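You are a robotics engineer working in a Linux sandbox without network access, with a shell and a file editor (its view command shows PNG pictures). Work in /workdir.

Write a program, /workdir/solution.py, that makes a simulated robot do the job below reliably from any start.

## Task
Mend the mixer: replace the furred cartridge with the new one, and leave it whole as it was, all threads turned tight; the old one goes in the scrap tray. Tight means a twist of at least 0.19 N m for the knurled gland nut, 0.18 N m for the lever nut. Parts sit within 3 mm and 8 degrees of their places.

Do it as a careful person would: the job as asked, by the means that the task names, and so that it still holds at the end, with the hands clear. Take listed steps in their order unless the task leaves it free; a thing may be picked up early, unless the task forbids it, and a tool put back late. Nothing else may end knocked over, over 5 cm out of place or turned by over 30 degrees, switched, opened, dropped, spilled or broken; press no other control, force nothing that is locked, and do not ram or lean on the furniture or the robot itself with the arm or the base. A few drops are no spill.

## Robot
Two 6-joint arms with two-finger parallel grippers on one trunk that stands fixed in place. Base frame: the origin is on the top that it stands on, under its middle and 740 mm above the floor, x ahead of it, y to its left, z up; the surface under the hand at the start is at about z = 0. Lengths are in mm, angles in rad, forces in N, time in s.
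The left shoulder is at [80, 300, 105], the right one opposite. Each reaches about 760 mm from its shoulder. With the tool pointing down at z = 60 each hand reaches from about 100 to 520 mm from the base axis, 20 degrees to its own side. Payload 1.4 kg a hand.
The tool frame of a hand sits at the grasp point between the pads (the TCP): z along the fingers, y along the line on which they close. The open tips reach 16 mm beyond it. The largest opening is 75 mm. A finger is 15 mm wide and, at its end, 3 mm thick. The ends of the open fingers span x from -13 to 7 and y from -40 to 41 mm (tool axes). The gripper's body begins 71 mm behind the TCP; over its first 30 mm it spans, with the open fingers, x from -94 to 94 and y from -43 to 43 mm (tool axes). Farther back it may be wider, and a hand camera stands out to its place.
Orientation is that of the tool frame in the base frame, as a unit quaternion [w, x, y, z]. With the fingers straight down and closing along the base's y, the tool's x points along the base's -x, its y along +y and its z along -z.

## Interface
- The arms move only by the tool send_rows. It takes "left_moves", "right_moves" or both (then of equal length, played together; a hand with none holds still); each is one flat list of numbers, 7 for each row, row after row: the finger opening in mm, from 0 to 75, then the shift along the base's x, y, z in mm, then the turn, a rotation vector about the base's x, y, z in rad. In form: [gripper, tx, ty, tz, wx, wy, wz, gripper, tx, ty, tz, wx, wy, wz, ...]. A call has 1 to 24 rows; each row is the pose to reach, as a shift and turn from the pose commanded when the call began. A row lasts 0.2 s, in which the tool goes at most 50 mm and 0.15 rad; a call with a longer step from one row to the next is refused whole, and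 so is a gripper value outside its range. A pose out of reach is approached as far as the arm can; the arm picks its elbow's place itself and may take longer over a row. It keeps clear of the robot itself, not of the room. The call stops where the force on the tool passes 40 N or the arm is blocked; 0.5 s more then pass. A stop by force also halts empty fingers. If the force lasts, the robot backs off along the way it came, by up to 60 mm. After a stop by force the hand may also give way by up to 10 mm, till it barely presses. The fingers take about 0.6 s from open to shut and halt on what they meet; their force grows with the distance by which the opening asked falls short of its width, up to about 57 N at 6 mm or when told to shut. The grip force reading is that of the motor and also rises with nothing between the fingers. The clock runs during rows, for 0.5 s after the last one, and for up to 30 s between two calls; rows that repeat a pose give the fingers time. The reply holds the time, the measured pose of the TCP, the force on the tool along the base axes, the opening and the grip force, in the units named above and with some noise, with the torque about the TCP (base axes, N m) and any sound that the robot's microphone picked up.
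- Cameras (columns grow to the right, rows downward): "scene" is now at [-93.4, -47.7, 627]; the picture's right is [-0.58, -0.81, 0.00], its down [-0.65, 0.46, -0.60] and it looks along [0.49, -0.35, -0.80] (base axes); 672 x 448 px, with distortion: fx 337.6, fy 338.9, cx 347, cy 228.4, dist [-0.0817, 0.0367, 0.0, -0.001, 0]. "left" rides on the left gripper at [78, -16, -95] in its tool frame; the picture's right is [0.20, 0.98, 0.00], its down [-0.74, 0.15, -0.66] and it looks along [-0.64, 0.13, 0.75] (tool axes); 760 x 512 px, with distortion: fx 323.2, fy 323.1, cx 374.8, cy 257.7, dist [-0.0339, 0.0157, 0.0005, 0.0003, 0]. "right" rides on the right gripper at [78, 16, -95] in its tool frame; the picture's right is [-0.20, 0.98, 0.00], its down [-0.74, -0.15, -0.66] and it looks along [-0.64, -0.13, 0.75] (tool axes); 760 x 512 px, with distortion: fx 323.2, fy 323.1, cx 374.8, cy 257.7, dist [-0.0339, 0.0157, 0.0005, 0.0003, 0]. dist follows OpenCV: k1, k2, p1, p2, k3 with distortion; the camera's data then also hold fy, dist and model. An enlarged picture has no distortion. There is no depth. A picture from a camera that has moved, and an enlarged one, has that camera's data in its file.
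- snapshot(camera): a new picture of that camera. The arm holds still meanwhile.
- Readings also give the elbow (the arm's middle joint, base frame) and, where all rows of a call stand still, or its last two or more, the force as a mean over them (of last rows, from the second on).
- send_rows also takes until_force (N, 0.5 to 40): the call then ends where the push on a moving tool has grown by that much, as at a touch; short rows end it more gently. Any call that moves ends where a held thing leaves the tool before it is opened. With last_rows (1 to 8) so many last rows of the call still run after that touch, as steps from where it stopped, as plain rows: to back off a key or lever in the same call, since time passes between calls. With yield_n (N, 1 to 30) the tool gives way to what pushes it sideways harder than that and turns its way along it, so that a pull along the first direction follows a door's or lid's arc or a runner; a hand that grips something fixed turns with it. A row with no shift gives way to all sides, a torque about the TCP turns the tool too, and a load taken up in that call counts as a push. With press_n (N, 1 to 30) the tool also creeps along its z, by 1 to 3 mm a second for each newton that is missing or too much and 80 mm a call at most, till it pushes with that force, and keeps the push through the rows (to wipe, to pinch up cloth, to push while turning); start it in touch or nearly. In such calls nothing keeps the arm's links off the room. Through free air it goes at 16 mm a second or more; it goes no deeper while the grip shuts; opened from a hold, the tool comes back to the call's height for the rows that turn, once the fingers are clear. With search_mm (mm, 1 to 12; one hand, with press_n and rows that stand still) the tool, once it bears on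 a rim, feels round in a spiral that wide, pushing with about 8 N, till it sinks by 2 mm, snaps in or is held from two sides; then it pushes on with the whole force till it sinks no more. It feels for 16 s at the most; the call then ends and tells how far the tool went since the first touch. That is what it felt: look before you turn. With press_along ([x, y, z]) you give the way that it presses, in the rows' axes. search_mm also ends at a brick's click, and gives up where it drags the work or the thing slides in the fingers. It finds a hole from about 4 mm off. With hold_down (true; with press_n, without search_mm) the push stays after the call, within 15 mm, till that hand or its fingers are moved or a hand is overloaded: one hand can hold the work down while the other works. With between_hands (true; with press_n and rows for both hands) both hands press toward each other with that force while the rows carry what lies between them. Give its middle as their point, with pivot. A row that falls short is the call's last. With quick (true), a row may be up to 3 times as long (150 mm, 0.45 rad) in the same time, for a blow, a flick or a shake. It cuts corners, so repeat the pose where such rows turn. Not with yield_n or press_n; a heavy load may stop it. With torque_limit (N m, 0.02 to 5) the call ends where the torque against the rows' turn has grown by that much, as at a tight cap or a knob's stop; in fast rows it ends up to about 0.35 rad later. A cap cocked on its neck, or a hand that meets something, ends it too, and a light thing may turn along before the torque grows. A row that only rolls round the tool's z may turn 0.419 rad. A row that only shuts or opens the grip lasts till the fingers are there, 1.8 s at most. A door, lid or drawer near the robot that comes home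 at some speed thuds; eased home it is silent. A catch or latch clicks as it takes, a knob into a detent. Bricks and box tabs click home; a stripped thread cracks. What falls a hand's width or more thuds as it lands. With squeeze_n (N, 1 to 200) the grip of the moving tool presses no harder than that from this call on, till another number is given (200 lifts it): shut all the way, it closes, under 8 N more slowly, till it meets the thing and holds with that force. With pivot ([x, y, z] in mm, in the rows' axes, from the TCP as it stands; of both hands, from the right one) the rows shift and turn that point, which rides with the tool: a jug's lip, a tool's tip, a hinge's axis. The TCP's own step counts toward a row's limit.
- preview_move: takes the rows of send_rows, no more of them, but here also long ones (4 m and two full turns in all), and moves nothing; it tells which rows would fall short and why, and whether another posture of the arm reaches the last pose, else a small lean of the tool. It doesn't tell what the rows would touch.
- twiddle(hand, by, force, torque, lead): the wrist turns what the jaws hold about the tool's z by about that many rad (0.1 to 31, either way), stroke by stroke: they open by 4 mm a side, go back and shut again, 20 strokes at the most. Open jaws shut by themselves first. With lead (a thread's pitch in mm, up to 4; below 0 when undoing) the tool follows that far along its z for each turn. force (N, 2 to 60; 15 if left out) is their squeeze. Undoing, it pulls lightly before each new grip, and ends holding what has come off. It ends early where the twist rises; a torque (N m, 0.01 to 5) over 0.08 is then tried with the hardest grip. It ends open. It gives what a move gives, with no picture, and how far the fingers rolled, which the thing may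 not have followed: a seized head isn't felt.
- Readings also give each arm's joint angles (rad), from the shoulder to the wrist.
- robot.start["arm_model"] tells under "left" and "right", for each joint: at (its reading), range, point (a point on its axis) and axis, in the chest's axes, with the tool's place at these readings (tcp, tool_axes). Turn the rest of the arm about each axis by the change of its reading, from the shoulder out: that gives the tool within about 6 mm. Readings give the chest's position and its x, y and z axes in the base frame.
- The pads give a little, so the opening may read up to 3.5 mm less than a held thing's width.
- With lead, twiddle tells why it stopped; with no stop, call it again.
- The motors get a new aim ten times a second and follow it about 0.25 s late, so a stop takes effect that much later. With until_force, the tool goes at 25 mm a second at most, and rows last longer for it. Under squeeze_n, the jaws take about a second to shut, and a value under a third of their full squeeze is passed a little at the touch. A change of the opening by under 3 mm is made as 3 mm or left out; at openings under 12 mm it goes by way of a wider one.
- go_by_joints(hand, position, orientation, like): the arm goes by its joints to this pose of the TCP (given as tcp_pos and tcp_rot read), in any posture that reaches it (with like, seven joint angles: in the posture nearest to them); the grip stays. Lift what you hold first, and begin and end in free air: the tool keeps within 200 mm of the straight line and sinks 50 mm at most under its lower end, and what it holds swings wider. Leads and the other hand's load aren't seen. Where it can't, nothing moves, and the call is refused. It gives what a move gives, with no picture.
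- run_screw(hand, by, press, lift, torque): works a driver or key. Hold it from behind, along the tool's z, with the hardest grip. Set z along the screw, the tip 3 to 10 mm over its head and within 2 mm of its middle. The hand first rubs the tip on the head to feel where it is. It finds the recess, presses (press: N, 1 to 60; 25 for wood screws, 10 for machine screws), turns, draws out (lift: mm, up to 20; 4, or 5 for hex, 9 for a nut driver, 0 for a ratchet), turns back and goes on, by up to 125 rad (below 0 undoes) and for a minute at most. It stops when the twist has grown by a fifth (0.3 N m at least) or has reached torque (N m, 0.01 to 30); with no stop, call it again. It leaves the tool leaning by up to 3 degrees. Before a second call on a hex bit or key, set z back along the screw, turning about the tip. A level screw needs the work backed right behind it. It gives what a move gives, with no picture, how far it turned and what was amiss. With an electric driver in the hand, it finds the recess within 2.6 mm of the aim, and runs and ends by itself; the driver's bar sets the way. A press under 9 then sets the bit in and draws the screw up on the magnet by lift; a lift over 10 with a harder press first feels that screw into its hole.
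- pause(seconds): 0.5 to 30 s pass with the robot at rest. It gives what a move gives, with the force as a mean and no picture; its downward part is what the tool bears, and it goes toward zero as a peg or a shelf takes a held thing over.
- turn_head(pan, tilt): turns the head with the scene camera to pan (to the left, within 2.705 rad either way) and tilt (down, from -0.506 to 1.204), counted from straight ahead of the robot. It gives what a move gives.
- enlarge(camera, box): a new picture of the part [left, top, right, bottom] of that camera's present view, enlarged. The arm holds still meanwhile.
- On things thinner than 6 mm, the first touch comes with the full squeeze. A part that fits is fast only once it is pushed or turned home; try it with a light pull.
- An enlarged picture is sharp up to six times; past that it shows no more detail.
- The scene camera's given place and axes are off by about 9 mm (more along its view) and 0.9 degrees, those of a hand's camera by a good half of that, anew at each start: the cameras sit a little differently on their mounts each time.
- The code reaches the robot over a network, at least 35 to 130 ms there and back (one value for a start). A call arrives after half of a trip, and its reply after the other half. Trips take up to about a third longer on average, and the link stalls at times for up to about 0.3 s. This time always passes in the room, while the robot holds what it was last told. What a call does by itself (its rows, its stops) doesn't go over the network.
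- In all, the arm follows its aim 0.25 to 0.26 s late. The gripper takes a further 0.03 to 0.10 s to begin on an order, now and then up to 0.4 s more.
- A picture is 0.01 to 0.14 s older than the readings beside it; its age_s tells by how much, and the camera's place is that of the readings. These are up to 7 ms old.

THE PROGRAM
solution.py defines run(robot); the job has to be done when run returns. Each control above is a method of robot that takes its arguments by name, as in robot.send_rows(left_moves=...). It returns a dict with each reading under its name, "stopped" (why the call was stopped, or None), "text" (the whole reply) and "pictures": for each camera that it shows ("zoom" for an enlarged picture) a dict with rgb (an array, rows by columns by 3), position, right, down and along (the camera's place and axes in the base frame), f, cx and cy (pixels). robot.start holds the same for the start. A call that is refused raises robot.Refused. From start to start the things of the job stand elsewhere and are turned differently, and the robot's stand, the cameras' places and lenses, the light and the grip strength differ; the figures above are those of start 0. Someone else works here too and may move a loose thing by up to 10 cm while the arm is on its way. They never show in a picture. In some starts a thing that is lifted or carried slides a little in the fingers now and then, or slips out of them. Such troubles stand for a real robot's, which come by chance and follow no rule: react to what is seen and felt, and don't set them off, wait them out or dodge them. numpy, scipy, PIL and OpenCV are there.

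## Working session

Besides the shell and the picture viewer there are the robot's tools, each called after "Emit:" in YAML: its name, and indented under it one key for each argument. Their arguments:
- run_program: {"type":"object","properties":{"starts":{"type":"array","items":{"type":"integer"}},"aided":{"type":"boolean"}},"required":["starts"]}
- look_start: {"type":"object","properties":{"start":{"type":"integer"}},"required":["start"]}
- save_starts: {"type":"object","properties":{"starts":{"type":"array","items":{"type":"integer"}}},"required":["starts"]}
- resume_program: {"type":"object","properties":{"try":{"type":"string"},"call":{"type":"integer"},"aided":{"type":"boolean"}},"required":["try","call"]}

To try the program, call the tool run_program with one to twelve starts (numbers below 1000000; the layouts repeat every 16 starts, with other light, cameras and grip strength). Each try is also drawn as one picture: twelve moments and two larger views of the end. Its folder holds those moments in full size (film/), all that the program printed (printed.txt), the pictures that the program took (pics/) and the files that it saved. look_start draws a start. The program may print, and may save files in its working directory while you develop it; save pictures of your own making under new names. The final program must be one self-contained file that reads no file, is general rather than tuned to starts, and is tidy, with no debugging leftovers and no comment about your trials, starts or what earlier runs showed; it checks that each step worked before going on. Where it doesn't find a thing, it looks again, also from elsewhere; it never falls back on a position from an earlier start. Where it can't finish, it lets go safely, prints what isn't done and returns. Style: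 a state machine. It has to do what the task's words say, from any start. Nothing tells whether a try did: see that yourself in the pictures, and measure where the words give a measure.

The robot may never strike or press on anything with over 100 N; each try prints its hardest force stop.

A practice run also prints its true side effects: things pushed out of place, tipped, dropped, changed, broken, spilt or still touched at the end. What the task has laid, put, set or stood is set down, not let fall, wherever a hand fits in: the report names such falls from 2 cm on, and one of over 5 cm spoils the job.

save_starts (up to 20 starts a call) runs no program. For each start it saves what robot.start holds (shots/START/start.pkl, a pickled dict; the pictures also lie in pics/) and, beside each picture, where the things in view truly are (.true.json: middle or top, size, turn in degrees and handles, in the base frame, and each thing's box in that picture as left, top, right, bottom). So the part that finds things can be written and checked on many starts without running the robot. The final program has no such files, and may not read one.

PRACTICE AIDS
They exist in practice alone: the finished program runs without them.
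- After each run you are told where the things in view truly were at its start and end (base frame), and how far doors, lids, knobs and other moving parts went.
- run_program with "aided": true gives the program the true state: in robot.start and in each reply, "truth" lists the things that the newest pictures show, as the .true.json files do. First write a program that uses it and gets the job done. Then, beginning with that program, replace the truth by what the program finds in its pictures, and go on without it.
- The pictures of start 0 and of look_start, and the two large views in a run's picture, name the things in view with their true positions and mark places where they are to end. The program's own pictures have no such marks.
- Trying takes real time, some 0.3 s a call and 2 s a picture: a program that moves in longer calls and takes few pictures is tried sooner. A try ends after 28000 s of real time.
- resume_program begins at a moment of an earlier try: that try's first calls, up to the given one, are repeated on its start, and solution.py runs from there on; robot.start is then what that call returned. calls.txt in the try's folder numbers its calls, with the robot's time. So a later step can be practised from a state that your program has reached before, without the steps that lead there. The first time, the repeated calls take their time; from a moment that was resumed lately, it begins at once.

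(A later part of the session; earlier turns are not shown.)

Emit:
resume_program:
  try: "009_start0"
  call: 32
  aided: true

```text
start 0: the program ran to its end; ended at 257 s after 140 calls; force stops 0; side effects: mx knob is still touched; picture: runs/010_start0/film.png
truly, at the start (base frame, mm): new cartridge middle [136.0, -95.0, 45.0], turned -165.0 degrees; chrome sleeve middle [250.0, -80.0, 69.0], turned -90.0 degrees; mixer lever middle [222.0, -80.0, 108.0], turned -90.0 degrees; lever nut middle [250.0, -80.0, 124.0], turned -90.0 degrees; scrap tray top [318.0, -307.0, 4.0], turned 112.0 degrees; scrap tray middle [318.0, -307.0, 13.0], turned 112.0 degrees; leaflet middle [544.0, -32.0, 133.0], turned -84.0 degrees
truly, at the end (base frame, mm): new cartridge middle [136.0, -95.0, 45.0], turned -165.0 degrees; chrome sleeve middle [250.0, -80.0, 69.0], turned -90.0 degrees; mixer lever middle [222.0, -81.0, 108.0], turned -88.0 degrees; lever nut middle [250.0, -80.0, 127.0], turned -150.0 degrees; scrap tray top [318.0, -307.0, 4.0], turned 112.0 degrees; scrap tray middle [318.0, -307.0, 13.0], turned 112.0 degrees; leaflet middle [544.0, -32.0, 133.0], turned -84.0 degrees
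 1.1] T [ 0.06 -0.38 -0.16] w 24.8 36.2
[([250.0, -80.0, 125.0], 16.0, 0)]
31 pull p [247.27 -78.07 137.18] lean [ 0.17 -0.25] yaw 97.0 F [-1.9 -4.1 -3.8] T [ 0.12 -0.17  0.  ] w 24.8 36.3
[([250.0, -80.0, 125.0], 16.0, 0)]
45 turned p [248.68 -79.01 136.07] lean [0.58 0.11] yaw 105.8 F [0.  2.6 2. ] T [ 0.17 -0.43 -0.1 ] w 25.0 28.5
[([250.0, -80.0, 125.0], 130.0, 0)]
47 pull p [246.91 -79.03 136.29] lean [ 0.34 -0.24] yaw 106.5 F [-3.2 -6.6 -3. ] T [ 0.31 -0.22  0.05] w 25.0 29.0
[([250.0, -80.0, 125.0], 130.0, 0)]
61 turned p [247.28 -77.99 136.85] lean [0.   0.69] yaw 105.9 F [1.  3.4 3. ] T [-0.15 -0.13 -0.09] w 25.0 26.0
[([250.0, -80.0, 125.0], -116.0, 0)]
63 pull p [246.42 -78.43 137.02] lean [-0.21  0.39] yaw 106.1 F [-2.  -6.2 -2.8] T [ 0.16 -0.22 -0.04] w 25.0 26.0
[([250.0, -80.0, 125.0], -116.0, 0)]
72 turned p [247.43 -77.71 137.46] lean [0.12 0.75] yaw 105.7 F [0.6 4.5 2.6] T [-0.02 -0.19 -0.05] w 24.8 26.6
[([250.0, -80.0, 126.0], -2.0, 0)]
74 pull p [246.42 -77.83 137.73] lean [-0.09  0.66] yaw 106.1 F [-2.5 -4.3 -2.5] T [ 0.14 -0.23  0.03] w 24.8 27.5
[([250.0, -80.0, 126.0], -1.0, 0)]
85 turned p [247.66 -77.57 138.15] lean [-0.07  0.39] yaw 105.8 F [0.3 2.5 2.3] T [ 0.15 -0.3  -0.07] w 25.0 26.8
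[([250.0, -80.0, 126.0], 113.0, 0)]
87 pull p [246.47 -78.07 138.  ] lean [-0.54  0.02] yaw 106.4 F [-2.4 -6.1 -3.2] T [ 0.21 -0.23  0.01] w 25.0 26.3
[([250.0, -80.0, 126.0], 114.0, 0)]
101 turned p [247.16 -77.23 139.31] lean [0.04 0.49] yaw 106.0 F [0.8 3.2 3.3] T [ 0.05 -0.25 -0.05] w 24.8 26.9
[([250.0, -80.0, 126.0], -133.0, 0)]
103 pull p [246.33 -77.37 139.18] lean [-0.13  0.3 ] yaw 106.4 F [-2.4 -4.6 -3. ] T [ 0.19 -0.2   0.04] w 24.8 26.5
[([250.0, -80.0, 126.0], -132.0, 0)]
111 turned p [247.35 -77.83 138.96] lean [-0.05  0.62] yaw 105.6 F [-0.4  3.4  2. ] T [ 0.08 -0.28 -0.07] w 24.8 26.9
[([250.0, -80.0, 127.0], -18.0, 0)]
113 pull p [246.52 -78.07 138.74] lean [-0.41  0.21] yaw 106.2 F [-2.1 -4.9 -3.7] T [ 0.17 -0.2   0.  ] w 24.8 27.1
[([250.0, -80.0, 127.0], -18.0, 0)]
124 turned p [247.51 -78.06 139.53] lean [-0.05  0.42] yaw 105.9 F [1.7 4.2 2.8] T [-0.12 -0.13 -0.09] w 24.8 26.8
[([250.0, -80.0, 127.0], 95.0, 0)]
126 pull p [246.5  -78.18 139.4 ] lean [-0.28  0.3 ] yaw 106.7 F [-1.3 -4.8 -5.7] T [ 0.13 -0.2   0.  ] w 24.8 26.6
[([250.0, -80.0, 127.0], 96.0, 0)]
135 turned p [247.27 -77.96 139.69] lean [0.06 0.87] yaw 106.0 F [0.3 1.5 1.3] T [ 0.02 -0.26 -0.06] w 24.8 26.3
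[([250.0, -80.0, 127.0], -150.0, 0)]
STATE s2 call 137
```

```bash
cd /workdir && ls -la . src dev runs && wc -l src/*.py dev/*.py
```

```text
.:
total 76
drwxr-xr-x  8 agent agent  4096 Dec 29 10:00 .
drwxr-xr-x 22 root  root   4096 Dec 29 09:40 ..
drwxr-xr-x  2 agent agent  4096 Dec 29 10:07 dev
drwxr-xr-x  2 agent agent  4096 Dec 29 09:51 pics
drwxr-xr-x 14 agent agent  4096 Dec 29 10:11 runs
drwxr-xr-x 18 agent agent  4096 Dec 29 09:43 shots
-rw-r--r--  1 agent agent 38255 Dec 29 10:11 solution.py
drwxr-xr-x  2 agent agent  4096 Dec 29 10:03 src
drwxr-xr-x  3 agent agent  4096 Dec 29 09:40 start0

dev:
total 140
drwxr-xr-x 2 agent agent  4096 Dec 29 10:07 .
drwxr-xr-x 8 agent agent  4096 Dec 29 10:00 ..
-rw-r--r-- 1 agent agent 10802 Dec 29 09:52 L.py
-rw-r--r-- 1 agent agent 28085 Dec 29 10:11 S.py
-rw-r--r-- 1 agent agent  2276 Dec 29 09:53 am0.py
-rw-r--r-- 1 agent agent   731 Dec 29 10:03 an1.py
-rw-r--r-- 1 agent agent   891 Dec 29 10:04 an2.py
-rw-r--r-- 1 agent agent  2725 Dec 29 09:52 ba0.py
-rw-r--r-- 1 agent agent 12730 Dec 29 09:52 ba004.pkl
-rwxr-xr-x 1 agent agent   260 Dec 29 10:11 build.sh
-rw-r--r-- 1 agent agent  1671 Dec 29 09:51 cam.py
-rw-r--r-- 1 agent agent  1480 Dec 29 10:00 e1.py
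-rw-r--r-- 1 agent agent   821 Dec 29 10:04 e2.py
-rw-r--r-- 1 agent agent   663 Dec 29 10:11 e3.py
-rw-r--r-- 1 agent agent  3792 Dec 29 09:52 edge.py
-rw-r--r-- 1 agent agent   933 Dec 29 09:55 fing0.py
-rw-r--r-- 1 agent agent  3749 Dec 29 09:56 fing1.py
-rw-r--r-- 1 agent agent  2303 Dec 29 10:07 harness.py
-rw-r--r-- 1 agent agent  1936 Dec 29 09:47 kin.py
-rw-r--r-- 1 agent agent  1169 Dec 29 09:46 kin0.py
-rw-r--r-- 1 agent agent  2050 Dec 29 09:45 lib0.py
-rw-r--r-- 1 agent agent  1353 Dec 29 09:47 lib1.py
-rw-r--r-- 1 agent agent   607 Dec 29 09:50 mont.py
-rw-r--r-- 1 agent agent  3486 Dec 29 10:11 x0.py

runs:
total 56
drwxr-xr-x 14 agent agent 4096 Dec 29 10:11 .
drwxr-xr-x  8 agent agent 4096 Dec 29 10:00 ..
drwxr-xr-x  4 agent agent 4096 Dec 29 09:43 002_start0
drwxr-xr-x  4 agent agent 4096 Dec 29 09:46 003_start0
drwxr-xr-x  4 agent agent 4096 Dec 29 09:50 004_start0
drwxr-xr-x  4 agent agent 4096 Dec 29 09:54 005_start0
drwxr-xr-x  4 agent agent 4096 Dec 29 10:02 006_start0
drwxr-xr-x  4 agent agent 4096 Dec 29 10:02 006_start1
drwxr-xr-x  4 agent agent 4096 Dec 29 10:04 007_start0
drwxr-xr-x  4 agent agent 4096 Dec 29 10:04 007_start3
drwxr-xr-x  4 agent agent 4096 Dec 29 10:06 008_start0
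drwxr-xr-x  4 agent agent 4096 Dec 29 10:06 008_start3
drwxr-xr-x  4 agent agent 4096 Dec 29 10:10 009_start0
drwxr-xr-x  4 agent agent 4096 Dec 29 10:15 010_start0

src:
total 40
drwxr-xr-x 2 agent agent  4096 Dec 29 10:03 .
drwxr-xr-x 8 agent agent  4096 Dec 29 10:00 ..
-rw-r--r-- 1 agent agent  4363 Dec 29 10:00 a_geom.py
-rw-r--r-- 1 agent agent 10748 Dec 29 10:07 b_vision.py
-rw-r--r-- 1 agent agent 10671 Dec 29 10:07 c_arm.py
  136 src/a_geom.py
  233 src/b_vision.py
  224 src/c_arm.py
  206 dev/L.py
  632 dev/S.py
   39 dev/am0.py
   15 dev/an1.py
   16 dev/an2.py
   50 dev/ba0.py
   37 dev/cam.py
   23 dev/e1.py
   15 dev/e2.py
   12 dev/e3.py
   61 dev/edge.py
   12 dev/fing0.py
   61 dev/fing1.py
   39 dev/harness.py
   44 dev/kin.py
   26 dev/kin0.py
   40 dev/lib0.py
   24 dev/lib1.py
   12 dev/mont.py
   56 dev/x0.py
 2013 total
```

```bash
cd /workdir && cat src/a_geom.py src/c_arm.py
```

```text
import cv2
import numpy as np
from scipy.ndimage import gaussian_filter1d

# ---------------------------------------------------------------- geometry

UP = np.array([0.0, 0.0, 1.0])
DOWN = np.diag([-1.0, 1.0, -1.0])


def vec(*values):
    return np.array(values, float)


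def unit(v):
    return v / np.maximum(np.linalg.norm(v, axis=-1, keepdims=True), 1e-12)


def wrap(angle, period=2 * np.pi):
    return (angle + period / 2) % period - period / 2


def turn(v):
    """Rotation matrix of a rotation vector."""
    return cv2.Rodrigues(np.array(v, float))[0]


def turn_z(angle):
    return turn([0, 0, angle])


def turn_of(R):
    """Rotation vector of a rotation matrix."""
    s = vec(R[2, 1] - R[1, 2], R[0, 2] - R[2, 0], R[1, 0] - R[0, 1]) / 2
    c = (np.trace(R) - 1) / 2
    if c < -0.99:
        return cv2.Rodrigues(np.ascontiguousarray(R))[0].ravel()
    n = np.linalg.norm(s)
    return s * (np.arctan2(n, c) / n) if n > 1e-12 else s


def from_quaternion(q):
    q = unit(np.array(q, float))
    return turn(2 * np.arctan2(np.linalg.norm(q[1:]), q[0]) * unit(q[1:]))


def to_quaternion(R):
    v = turn_of(R)
    half = np.linalg.norm(v) / 2
    return [float(np.cos(half))] + (np.sin(half) * unit(v)).tolist()


class Pose:
    """A place and an orientation; a @ b chains poses, pose(points) maps points."""

    def __init__(self, p=(0, 0, 0), R=None):
        self.p = np.array(p, float)
        self.R = np.eye(3) if R is None else R

    def __matmul__(self, other):
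        return Pose(self(other.p), self.R @ other.R)

    def __call__(self, points):
        return np.asarray(points, float) @ self.R.T + self.p

    def inverse(self):
        return Pose(-self.R.T @ self.p, self.R.T)

    def moved(self, x):
        """Shifted by x[:3], and turned about its own origin by x[3:] if given."""
        return Pose(self.p + x[:3], turn(x[3:]) @ self.R if len(x) > 3 else self.R)

    def raised(self, dz):
        return self.moved(UP * dz)

    def minus(self, other):
        return np.r_[self.p - other.p, turn_of(self.R @ other.R.T)]

    @property
    def yaw(self):
        return np.arctan2(self.R[1, 0], self.R[0, 0])


def jacobian(function, x, step=1e-4):
    y = function(x)
    return y, np.stack([(function(x + step * e) - y) / step for e in np.eye(len(x))], -1)


# ---------------------------------------------------------------- kinematics

SIDE = {'left': 1.0, 'right': -1.0}
UPPER_ARM, FOREARM, FOREARM_BEND, WRIST_LINK = 264.0, np.hypot(60, 245), np.arctan2(60, 245), 74.0
WRIST_TO_TCP = vec(44.0, 0.0, 166.3)
JOINT_MIN = vec(-2.583, -1.536, 0.035, -1.536, 0.035, -2.059)
JOINT_MAX = vec(3.019, 2.059, 3.054, 1.536, 3.106, 2.059)


def arm_base(hand):
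    return vec(60, 300 * SIDE[hand], 0)


def forward(hand, q):
    """The tool's pose at these six joint angles."""
    s = SIDE[hand]
    slopes = vec(q[1], q[1] + q[2] - FOREARM_BEND, q[1] + q[2] + q[3])
    links = vec(UPPER_ARM, FOREARM, WRIST_LINK)
    plane = turn_z(-s * q[0])
    wrist = arm_base(hand) + plane @ vec(20 + links @ np.sin(slopes), 0, 105 + links @ np.cos(slopes))
    R = plane @ turn([0, slopes[2], 0]) @ turn([-s * (q[4] - np.pi / 2), 0, 0]) @ turn_z(-s * q[5])
    return Pose(wrist + R @ WRIST_TO_TCP, R)


def inverse(hand, pose):
    """The joint angles (elbow up) for this pose of the tool; None if it is too far."""
    s = SIDE[hand]
    wrist = pose(-WRIST_TO_TCP) - arm_base(hand)
    azimuth = np.arctan2(wrist[1], wrist[0])
    R = turn_z(-azimuth) @ pose.R
    slope = np.arctan2(R[0, 2], R[2, 2]) % (2 * np.pi)
    out = np.hypot(wrist[0], wrist[1]) - 20 - WRIST_LINK * np.sin(slope)
    up = wrist[2] - 105 - WRIST_LINK * np.cos(slope)
    c = (out ** 2 + up ** 2 - UPPER_ARM ** 2 - FOREARM ** 2) / (2 * UPPER_ARM * FOREARM)
    if abs(c) > 1:
        return None
    bend = np.arccos(c)
    shoulder = np.arctan2(out, up) - np.arctan2(FOREARM * np.sin(bend), UPPER_ARM + FOREARM * c)
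    elbow = bend + FOREARM_BEND
    return vec(-s * azimuth, shoulder, elbow, slope - shoulder - elbow,
               np.arccos(np.clip(-s * R[1, 2], -1, 1)), -s * np.arctan2(R[1, 0], R[1, 1]))


def joint_room(q):
    """How far the nearest joint is from its end; the stretched elbow counts as an end."""
    if q is None:
        return -1.0
    return min((q - JOINT_MIN).min(), (JOINT_MAX - q).min(), (q[2] - FOREARM_BEND - 0.35) / 2)


# ---------------------------------------------------------------- the arms

class Trouble(Exception):
    """A step did not work."""


class Link:
    """The robot, with its newest readings."""

    def __init__(self, robot):
        self.robot = robot
        self.now = robot.start

    def call(self, name, **arguments):
        try:
            reply = getattr(self.robot, name)(**arguments)
        except self.robot.Refused as refusal:
            raise Trouble(f'{name} was refused: {refusal}')
        if 'right_tcp_pos' in reply:
            self.now = reply
        return reply


class Eye:
    """One camera: takes colour-balanced pictures, whole or enlarged."""

    def __init__(self, link, name):
        self.link, self.name = link, name
        self.whole = View(link.robot.start['pictures'][name])
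        self.gain = self.whole.balance(np.ones(3, np.float32))

    def take(self, pose=None, points=None, margin=8.0, most=5.0):
        """A picture from the camera at this pose, enlarged up to `most` times around the points if given."""
        picture = None
        if points is not None:
            pixels = np.clip(self.whole.pixels(points, pose), 0, self.whole.size)
            size = self.whole.size * max(((np.ptp(pixels, axis=0) + 2 * margin) / self.whole.size).max(), 1 / most)
            if size[0] < 0.85 * self.whole.size[0]:
                corner = np.clip((pixels.min(0) + pixels.max(0) - size) / 2, 0, self.whole.size - size)
                box = np.r_[corner, corner + size].round().tolist()
                picture = self.link.call('enlarge', camera=self.name, box=box)['pictures']['zoom']
        picture = picture or self.link.call('snapshot', camera=self.name)['pictures'][self.name]
        view = View(picture, pose)
        self.gain = view.balance(self.gain)
        return view


class Arm:
    """One arm. It learns from its camera where the hand truly is, and leads its joints through their friction.

    `error` holds the six joints' offsets, the shift of the arm's foot, the camera's shift and turn on its
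    mount, and the six joints' present play; `spread` is its covariance.
    """

    PLAY = vec(3.0, 1.5, 1.5, 2.5, 2.5, 2.5) * 1e-3
    FRICTION = vec(6, 14, 16, 10, 13, 11) * 1e-3
    TOLERANCE = vec(1.0, 1.2, 1.4, 1.8, 2.0, 4.0) * 1e-3

    def __init__(self, link, hand):
        self.link, self.hand = link, hand
        self.eye = Eye(link, hand)
        self.error = np.zeros(21)
        self.spread = np.diag(np.r_[[0.03] * 6, 12, 12, 1.5, [6] * 3, [0.006] * 3, self.PLAY] ** 2)
        self.breakaway = np.array([self.FRICTION, self.FRICTION]) * 1.2
        self.aim = self.joints()
        self.sense = np.zeros(6)
        self.opening = 75.0
        self.seen_at = self.joints()

    def reading(self, name):
        return np.array(self.link.now[f'{self.hand}_{name}'], float)

    def joints(self):
        told = self.reading('joint angles')[[0, 1, 3, 4, 5, 6]]
        solved = inverse(self.hand, Pose(self.reading('tcp_pos'), from_quaternion(self.reading('tcp_rot'))))
        return told if solved is None or np.abs(solved - told).max() > 0.01 else (told + solved) / 2

    def pose(self, q=None, error=None):
        """Where the tool truly is."""
        e = self.error if error is None else error
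        return forward(self.hand, (self.joints() if q is None else q) + e[:6] + e[15:]).moved(e[6:9])

    def mount(self, error=None):
        return nominal_mount(self.hand).moved((self.error if error is None else error)[9:15])

    def camera(self, q=None, error=None):
        return self.pose(q, error) @ self.mount(error)

    def solve(self, pose):
        q = inverse(self.hand, pose.moved(-self.error[6:9]))
        return None if q is None else q - self.error[:6] - self.error[15:]

    def look(self, points=None, **how):
        return self.eye.take(self.camera(), points, **how)

    def learn(self, measure, target, weight, floor):
        """Kalman update from a measured pose; measure(error) predicts it, and weight is its information."""
        noise = np.linalg.inv(weight + np.diag([1e-4] * 3 + [1.0] * 3)) + np.diag(np.repeat(floor, 3) ** 2)
        error = self.error
        for _ in range(3):
            miss, slope = jacobian(lambda e: measure(e).minus(target), error)
            gain = self.spread @ slope.T @ np.linalg.inv(slope @ self.spread @ slope.T + noise)
            error = self.error - gain @ (miss - slope @ (error - self.error))
        keep = np.eye(21) - gain @ slope
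        self.error, self.spread = error, keep @ self.spread @ keep.T + gain @ noise @ gain.T

    def see_fingers(self):
        """Finds how the camera sits on its mount from the outline of the open fingers."""
        shapes = finger_outline(float(self.reading('gripper_width')))
        view, mount = self.look(), self.mount()
        fit = Fit(view, lambda x, p: view.pixels(p, mount.moved(x)), shapes, self.spread[9:15, 9:15],
                  (12, 8, 4, 2, 1, 0.6), 2.6)
        if fit.share.mean() < 0.6:
            return False
        self.learn(self.mount, mount.moved(fit.x), 4 * fit.weight, (0.15, 0.001))
        return True

    def loosen_play(self):
        """A joint that has moved may have taken up its play anew."""
        q = self.joints()
        fresh = np.clip(np.abs(q - self.seen_at) / 0.01, 0.3, 1)
        keep = np.r_[np.ones(15), np.sqrt(1 - fresh ** 2)]
        self.error = self.error * keep
        self.spread = self.spread * np.outer(keep, keep) + np.diag(np.r_[np.zeros(15), fresh * self.PLAY] ** 2)
        self.seen_at = q

    def see_board(self, board, view=None):
        """Corrects the hand's place from a picture of the mixer's board; returns that picture, or None."""
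        q = self.joints()
        self.loosen_play()
        camera = self.camera()
        slope = jacobian(lambda e: self.camera(q, e).minus(camera), self.error)[1]
        spread = slope @ self.spread @ slope.T + np.diag([0.3] * 3 + [0.001] * 3) ** 2
        far = np.linalg.norm(board.p - camera.p)
        doubt = np.sqrt(np.trace(spread[:3, :3]) + np.trace(spread[3:, 3:]) * far ** 2)
        view = view or self.look(board(BOARD_CORNERS), margin=8 + 1.5 * doubt)
        scale, x = view.pixels_per_mm(board.p), None

        def project(x, points):
            return view.pixels(board(points), camera.moved(x))

        if doubt > 4:
            x = Fit(view, project, BOARD_SHAPES[:1] + BOARD_SHAPES[5:], spread, (30, 20, 12, 6), scale).x
        fit = Fit(view, project, BOARD_SHAPES, spread, (4, 2.5, 1.5, 1), scale, x)
        self.fit = fit
        if fit.count.sum() < 40:
            return None
        alone = np.linalg.solve(fit.weight + 1e-3 * np.linalg.inv(spread), np.linalg.solve(fit.spread, fit.x))
        self.learn(lambda e: self.camera(q, e), camera.moved(alone), fit.weight, (0.05, 0.0003))
        view.pose = self.camera()
        return view

    def send(self, aims, opening=None, **options):
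        """Sends joint aims as rows."""
        self.opening = self.opening if opening is None else float(opening)
        start = forward(self.hand, self.aim)
        rows = np.concatenate([np.r_[self.opening, forward(self.hand, q).minus(start)] for q in aims])
        reply = self.link.call('send_rows', **{f'{self.hand}_moves': rows.tolist()}, **options)
        self.aim = aims[-1]
        return reply

    def steps(self, start, end, stride):
        """Joint aims from start to end, short enough for a row each."""
        gap = forward(self.hand, end).minus(forward(self.hand, start))
        count = max(np.linalg.norm(gap[:3]) / stride, np.linalg.norm(gap[3:]) / 0.11, np.abs(end - start).max() / 0.11)
        count = int(count) + 1
        return [start + (end - start) * (i + 1) / count for i in range(count)]

    def follow(self, path, stride=30.0, rest=1, **options):
        """Leads the joints along a path, each aimed ahead by its friction. Returns why it was stopped, if it was."""
        before, last, aims = self.joints(), self.joints(), [self.aim]
        for q in path:
            moving = np.abs(q - last) > 2e-4
            self.sense = np.where(moving, np.sign(q - last), self.sense)
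            aims += self.steps(aims[-1], np.clip(q + self.bias() + self.sense * self.FRICTION, JOINT_MIN + 0.01, JOINT_MAX - 0.01), stride)
            last = q
        aims = aims[1:] + aims[-1:] * rest
        for i in range(0, len(aims), 24):
            reply = self.send(aims[i:i + 24], **options)
            if reply['stopped']:
                return reply['stopped']
        return None

    def settle(self, target, within=0.5, lean=0.008, point=(0, 0, 0), rounds=8):
        """Pulses the joints toward their targets until a point of the tool is within so many mm of its place."""
        goal = forward(self.hand, target)
        for left in range(rounds, -1, -1):
            before = self.joints()
            here = forward(self.hand, before)
            there = np.linalg.norm(here(point) - goal(point)) < within and np.linalg.norm(here.minus(goal)[3:]) < lean
            if there or not left:
                break
            miss = target - before
            off = np.abs(miss) > self.TOLERANCE * min(within / 0.5, 2)
            off[np.argmax(np.abs(miss) / self.TOLERANCE)] = True
            side, joint = (miss > 0).astype(int), np.arange(6)
            push = np.where(off, np.sign(miss) * self.breakaway[side, joint] + miss * 1.1, self.bias())
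            pulse = np.clip(before + push, JOINT_MIN + 0.005, JOINT_MAX - 0.005)
            self.send(self.steps(self.aim, pulse, 45) + [pulse] + self.steps(pulse, target + self.bias(), 45))
            short = (target - self.joints()) * np.sign(miss)
            self.breakaway[side, joint] += np.where(off, np.clip(0.6 * short, -0.004, 0.004), 0)
            self.breakaway = np.clip(self.breakaway, -0.5 * self.FRICTION, 3 * self.FRICTION)
        if self.sense.any():
            if left == rounds:
                self.send(self.steps(self.aim, before + self.bias(), 45))
            self.sense = np.zeros(6)
        return there

    def bias(self):
        """The middle of each joint's dead band."""
        return (self.breakaway[1] - self.breakaway[0]) / 2

    def resume_aim(self):
        """Makes the commanded pose known again after the robot has led the arm itself."""
        q = self.joints()
        pose = forward(self.hand, q)
        self.link.call('go_by_joints', hand=self.hand, position=pose.p.tolist(), orientation=to_quaternion(pose.R))
        self.aim, self.sense = q, np.zeros(6)

    def grip(self, opening, **options):
        self.send([self.aim], opening, **options)
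        return float(self.reading('gripper_width'))
```

```bash
cd /workdir && cat src/b_vision.py
```

```text
# ---------------------------------------------------------------- pictures

class View:
    """A picture with its lens and the pose of its camera (axes: right, down, along)."""

    def __init__(self, picture, pose=None):
        if pose is None:
            u, _, v = np.linalg.svd(np.array([picture[k] for k in ('right', 'down', 'along')], float).T)
            pose = Pose(picture['position'], u @ v)
        self.pose = pose
        self.focal = vec(picture['f'], picture.get('fy', picture['f']))
        self.centre = vec(picture['cx'], picture['cy'])
        self.lens = np.array(picture.get('dist', np.zeros(5)), float)
        self.image = picture['rgb'].astype(np.float32)
        self.size = vec(*self.image.shape[1::-1])

    def local_pixels(self, points):
        z = np.maximum(points[..., 2], 1.0)
        x, y = points[..., 0] / z, points[..., 1] / z
        r2 = np.minimum(x * x + y * y, 4.0)
        k1, k2, p1, p2, k3 = self.lens
        gain = 1 + r2 * (k1 + r2 * (k2 + r2 * k3))
        bent = [x * gain + 2 * p1 * x * y + p2 * (r2 + 2 * x * x), y * gain + p1 * (r2 + 2 * y * y) + 2 * p2 * x * y]
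        return np.stack(bent, -1) * self.focal + self.centre

    def pixels(self, points, pose=None):
        pose = pose or self.pose
        return self.local_pixels((np.asarray(points, float) - pose.p) @ pose.R)

    def rays(self, pixels):
        pixels = np.asarray(pixels, float)
        flat = (pixels - self.centre) / self.focal
        one = np.ones(flat.shape[:-1] + (1,))
        for _ in range(6):
            flat = flat - (self.local_pixels(100 * np.concatenate([flat, one], -1)) - pixels) / self.focal
        return unit(np.concatenate([flat, one], -1) @ self.pose.R.T)

    def on_level(self, pixels, z):
        rays = self.rays(pixels)
        return self.pose.p + rays * (z - self.pose.p[2]) / np.minimum(rays[..., 2:], -1e-3)

    def holds(self, pixels, margin=4):
        return ((pixels >= margin) & (pixels < self.size - 1 - margin)).all(-1)

    def colours(self, pixels):
        uv = np.asarray(pixels, np.float32)
        grid = uv.reshape(-1, uv.shape[-2], 2)
        found = cv2.remap(self.image, grid[..., 0], grid[..., 1], cv2.INTER_LINEAR, borderMode=cv2.BORDER_REPLICATE)
        return found.reshape(uv.shape[:-1] + (3,))

    def pixels_per_mm(self, point):
        return self.focal[0] / max((point - self.pose.p) @ self.pose.R[:, 2], 20.0)

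    def balance(self, gain):
        """Scale the colours so that the green mat has its usual tone; gain serves where too little mat shows."""
        some = self.image[::4, ::4].reshape(-1, 3)
        mat = some[(some[:, 1] > 1.1 * some[:, 0]) & (some[:, 1] > 1.02 * some[:, 2]) & (some[:, 1] > 60)]
        if len(mat) > 0.08 * len(some):
            gain = np.float32([113, 150, 123]) / np.median(mat[mat[:, 1] >= np.median(mat[:, 1])], 0) * 1.05
        self.image = self.image * gain
        return gain


def is_mat(c):
    return (c[..., 1] > 1.06 * c[..., 0]) & (c[..., 1] > 0.98 * c[..., 2]) & (c[..., 1] > 30)


def is_wood(c):
    r, g, b = c[..., 0], c[..., 1], c[..., 2]
    return (r > 1.04 * g) & (r < 1.55 * g) & (b < 0.86 * g) & (r > 40)


def is_grey(c):
    return (c[..., 2] > 0.78 * c[..., 1]) & (c[..., 0] < 1.2 * c[..., 1])


def is_red(c):
    r, g, b = c[..., 0], c[..., 1], c[..., 2]
    return (r > 1.7 * g) & (r > 1.7 * b) & (r > 50) & (b > 0.6 * g)


def is_blue(c):
    return (c[..., 2] > 1.25 * c[..., 1]) & (c[..., 2] > 1.5 * c[..., 0]) & (c[..., 2] > 45)


def is_dark(c):
    return (c.max(-1) < 100) & (np.ptp(c, axis=-1) < 26)


class Edge:
    """A kind of edge: a score that falls across it by `least` or more, and a test of the colours on its two sides."""

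    def __init__(self, score, least, sides):
        self.score, self.least, self.sides = score, least, sides

    def find(self, view, pixels, normals, reach):
        """The offset of the best such edge along each normal, and whether there is one."""
        half = int(2 * (reach + 3))
        t = np.arange(-half, half + 1) * 0.5
        colours = view.colours(pixels[:, None] + normals[:, None] * t[None, :, None])
        fall = -6 * gaussian_filter1d(self.score(colours), 2, axis=1, order=1, mode='nearest')
        smooth = gaussian_filter1d(colours, 1.5, axis=1, mode='nearest')
        peak = (fall >= np.roll(fall, 1, 1)) & (fall > np.roll(fall, -1, 1)) & (fall > self.least)
        peak &= self.sides(np.roll(smooth, 5, 1), np.roll(smooth, -5, 1)) & (np.abs(t) <= reach)
        merit = np.where(peak, np.minimum(fall, 4 * self.least) * (1 - 0.6 * np.abs(t) / reach), 0)
        k, row = np.clip(merit.argmax(1), 1, len(t) - 2), np.arange(len(pixels))
        a, b, c = fall[row, k - 1], fall[row, k], fall[row, k + 1]
        offset = t[k] + 0.25 * (a - c) / np.minimum(a - 2 * b + c, -1e-6)
        return offset, (merit[row, k] > 0) & view.holds(pixels + normals * offset[:, None])


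WOOD_EDGE = Edge(lambda c: c[..., 0] - 0.8 * c[..., 1], 10, lambda a, b: is_wood(a) & is_mat(b))
SCREW_EDGE = Edge(lambda c: c[..., 2] - 0.6 * c[..., 0], 10, lambda a, b: is_grey(a) & (b[..., 2] < 0.86 * b[..., 1]))
RED_EDGE = Edge(lambda c: c[..., 0] - 1.3 * c[..., 1], 20, lambda a, b: is_red(a) & ~is_red(b) & ~is_dark(b))
BLUE_EDGE = Edge(lambda c: c[..., 2] - 0.7 * c[..., 0], 20, lambda a, b: is_blue(a) & ~is_blue(b) & ~is_dark(b))
DARK_EDGE = Edge(lambda c: -c.max(-1), 25, lambda a, b: is_dark(a) & (b.max(-1) > a.max(-1) + 30))


def circle(radius, z, count=48, at=(0, 0)):
    a = np.arange(count) * 2 * np.pi / count
    return np.stack([at[0] + radius * np.cos(a), at[1] + radius * np.sin(a), np.full(count, float(z))], 1)


def drum(radius, z0, z1, count=48, at=(0, 0)):
    return np.vstack([circle(radius, z0, count, at), circle(radius, z1, count, at)])


def block(xs, ys, zs):
    return np.array([[x, y, z] for x in xs for y in ys for z in zs], float)


def edge_normals(project, points, along):
    d = project(points + 0.05 * unit(along)) - project(points - 0.05 * unit(along))
    return unit(np.stack([d[:, 1], -d[:, 0]], 1))


class Solid:
    """A convex solid whose outline shows as a kind of edge; gap is the spacing of the probes in mm."""

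    def __init__(self, corners, edge, gap=1.5):
        self.corners, self.edge, self.gap = corners, edge, gap

    def probes(self, project):
        hull = cv2.convexHull(project(self.corners).astype(np.float32), returnPoints=False).ravel()
        start, step = self.corners[hull], self.corners[np.roll(hull, -1)] - self.corners[hull]
        length = np.maximum(np.linalg.norm(step, axis=1), 1e-6)
        ends = np.cumsum(length)
        s = np.arange(self.gap / 2, ends[-1], self.gap)
        k = np.searchsorted(ends, s)
        points = start[k] + step[k] * (1 - (ends[k] - s) / length[k])[:, None]
        return points, edge_normals(project, points, step[k])


class Lines:
    """Points on fixed edges, with the directions in which these run."""

    def __init__(self, points, along, edge):
        self.points, self.along, self.edge = points, along, edge

    def probes(self, project):
        return self.points, edge_normals(project, self.points, self.along)


class Fit:
    """Moves the parameters x of project(x, points) until the shapes lie on their edges in the view.

    spread is the covariance of x beforehand; reaches are the search widths in mm, coarse to fine.
    Afterwards `weight` is the information that the picture gave, and `share` the part of each outline found.
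    """

    def __init__(self, view, project, shapes, spread, reaches, scale, start=None):
        prior = np.linalg.inv(spread)
        self.x = np.zeros(len(prior)) if start is None else start
        for reach in reaches:
            reach = max(reach * scale, 2.0)
            points, normals, seen, owner, counts = self.measure(view, project, shapes, reach)
            noise = max(reach / 5, 0.15 * scale, 0.4)
            for _ in range(5):
                miss, slope = jacobian(lambda x: ((project(x, points) - seen) * normals).sum(1), self.x)
                weights = 1 / (1 + (miss / noise) ** 2) ** 2 / (3 * noise) ** 2
                self.weight = slope.T @ (slope * weights[:, None])
                self.x = self.x - np.linalg.solve(self.weight + prior, slope.T @ (weights * miss) + prior @ self.x)
        good = np.abs(miss) < 1.5 * noise
        self.count = np.bincount(owner[good], minlength=len(shapes))
        self.share = self.count / np.maximum(counts, 1)
        self.spread = np.linalg.inv(self.weight + prior)
        self.seen, self.miss = seen, miss / scale

    def measure(self, view, project, shapes, reach):
        found, counts = [], []
        for i, shape in enumerate(shapes):
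            points, normals = shape.probes(lambda p: project(self.x, p))
            pixels = project(self.x, points)
            offset, ok = shape.edge.find(view, pixels, normals, reach)
            found.append((points[ok], normals[ok], (pixels + normals * offset[:, None])[ok], np.full(ok.sum(), i)))
            counts.append(len(points))
        return [np.concatenate(column) for column in zip(*found)] + [np.array(counts)]


# ---------------------------------------------------------------- the fingers and the mixer's board

def nominal_mount(hand):
    """The pose of a hand's camera in its tool frame, as built."""
    s = -SIDE[hand]
    along = unit(vec(-0.6431, -0.1332 * s, 0.7541))
    right = unit(np.cross(along, UP))
    return Pose([77.8, 16.1 * s, -95.1], np.array([right, np.cross(along, right), along]).T)


FINGER_CORNERS = np.array([[5.1, 0.04, 15.4], [5.75, 2.71, 16.2], [5.9, 7.58, -11.7], [6.1, 23.55, -50.4],
                           [-5.2, 0.07, 15.6], [-37.1, 1.44, -19.55], [-17.9, 0.1, 1.6]])
FINGER_LINES = [(1, 2, 0.15, 0.9, 14, 1), (2, 3, 0.1, 0.75, 20, 1), (0, 1, 0.3, 0.7, 3, 1),
                (0, 4, 0.3, 0.8, 6, -1), (4, 6, 0.15, 0.9, 10, -1), (6, 5, 0.1, 1.0, 10, -1)]


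def finger_outline(opening):
    shapes = []
    for side in (1, -1):
        corners = FINGER_CORNERS * [1, side, 1] + [0, side * opening / 2, 0]
        for i, j, first, last, count, sense in FINGER_LINES:
            t = np.linspace(first, last, count)[:, None]
            along = np.tile((corners[j] - corners[i]) * side * sense, (count, 1))
            shapes.append(Lines(corners[i] * (1 - t) + corners[j] * t, along, DARK_EDGE))
    return shapes


BOARD_CORNERS = block((-60.2, 60.2), (-95.2, 95.2), (0, 10))
BOARD_SHAPES = [Solid(BOARD_CORNERS, WOOD_EDGE, 3.0)]
BOARD_SHAPES += [Solid(circle(3.7, 11.5, 24, (x, y)), SCREW_EDGE, 1.0) for x in (-50, 50) for y in (-85, 85)]
BOARD_SHAPES += [Solid(drum(10.2, 62.3 * s, 78.2 * s, 32)[:, [0, 2, 1]] + 21 * UP, edge, 2.5)
                 for s, edge in ((1, RED_EDGE), (-1, BLUE_EDGE))]
```

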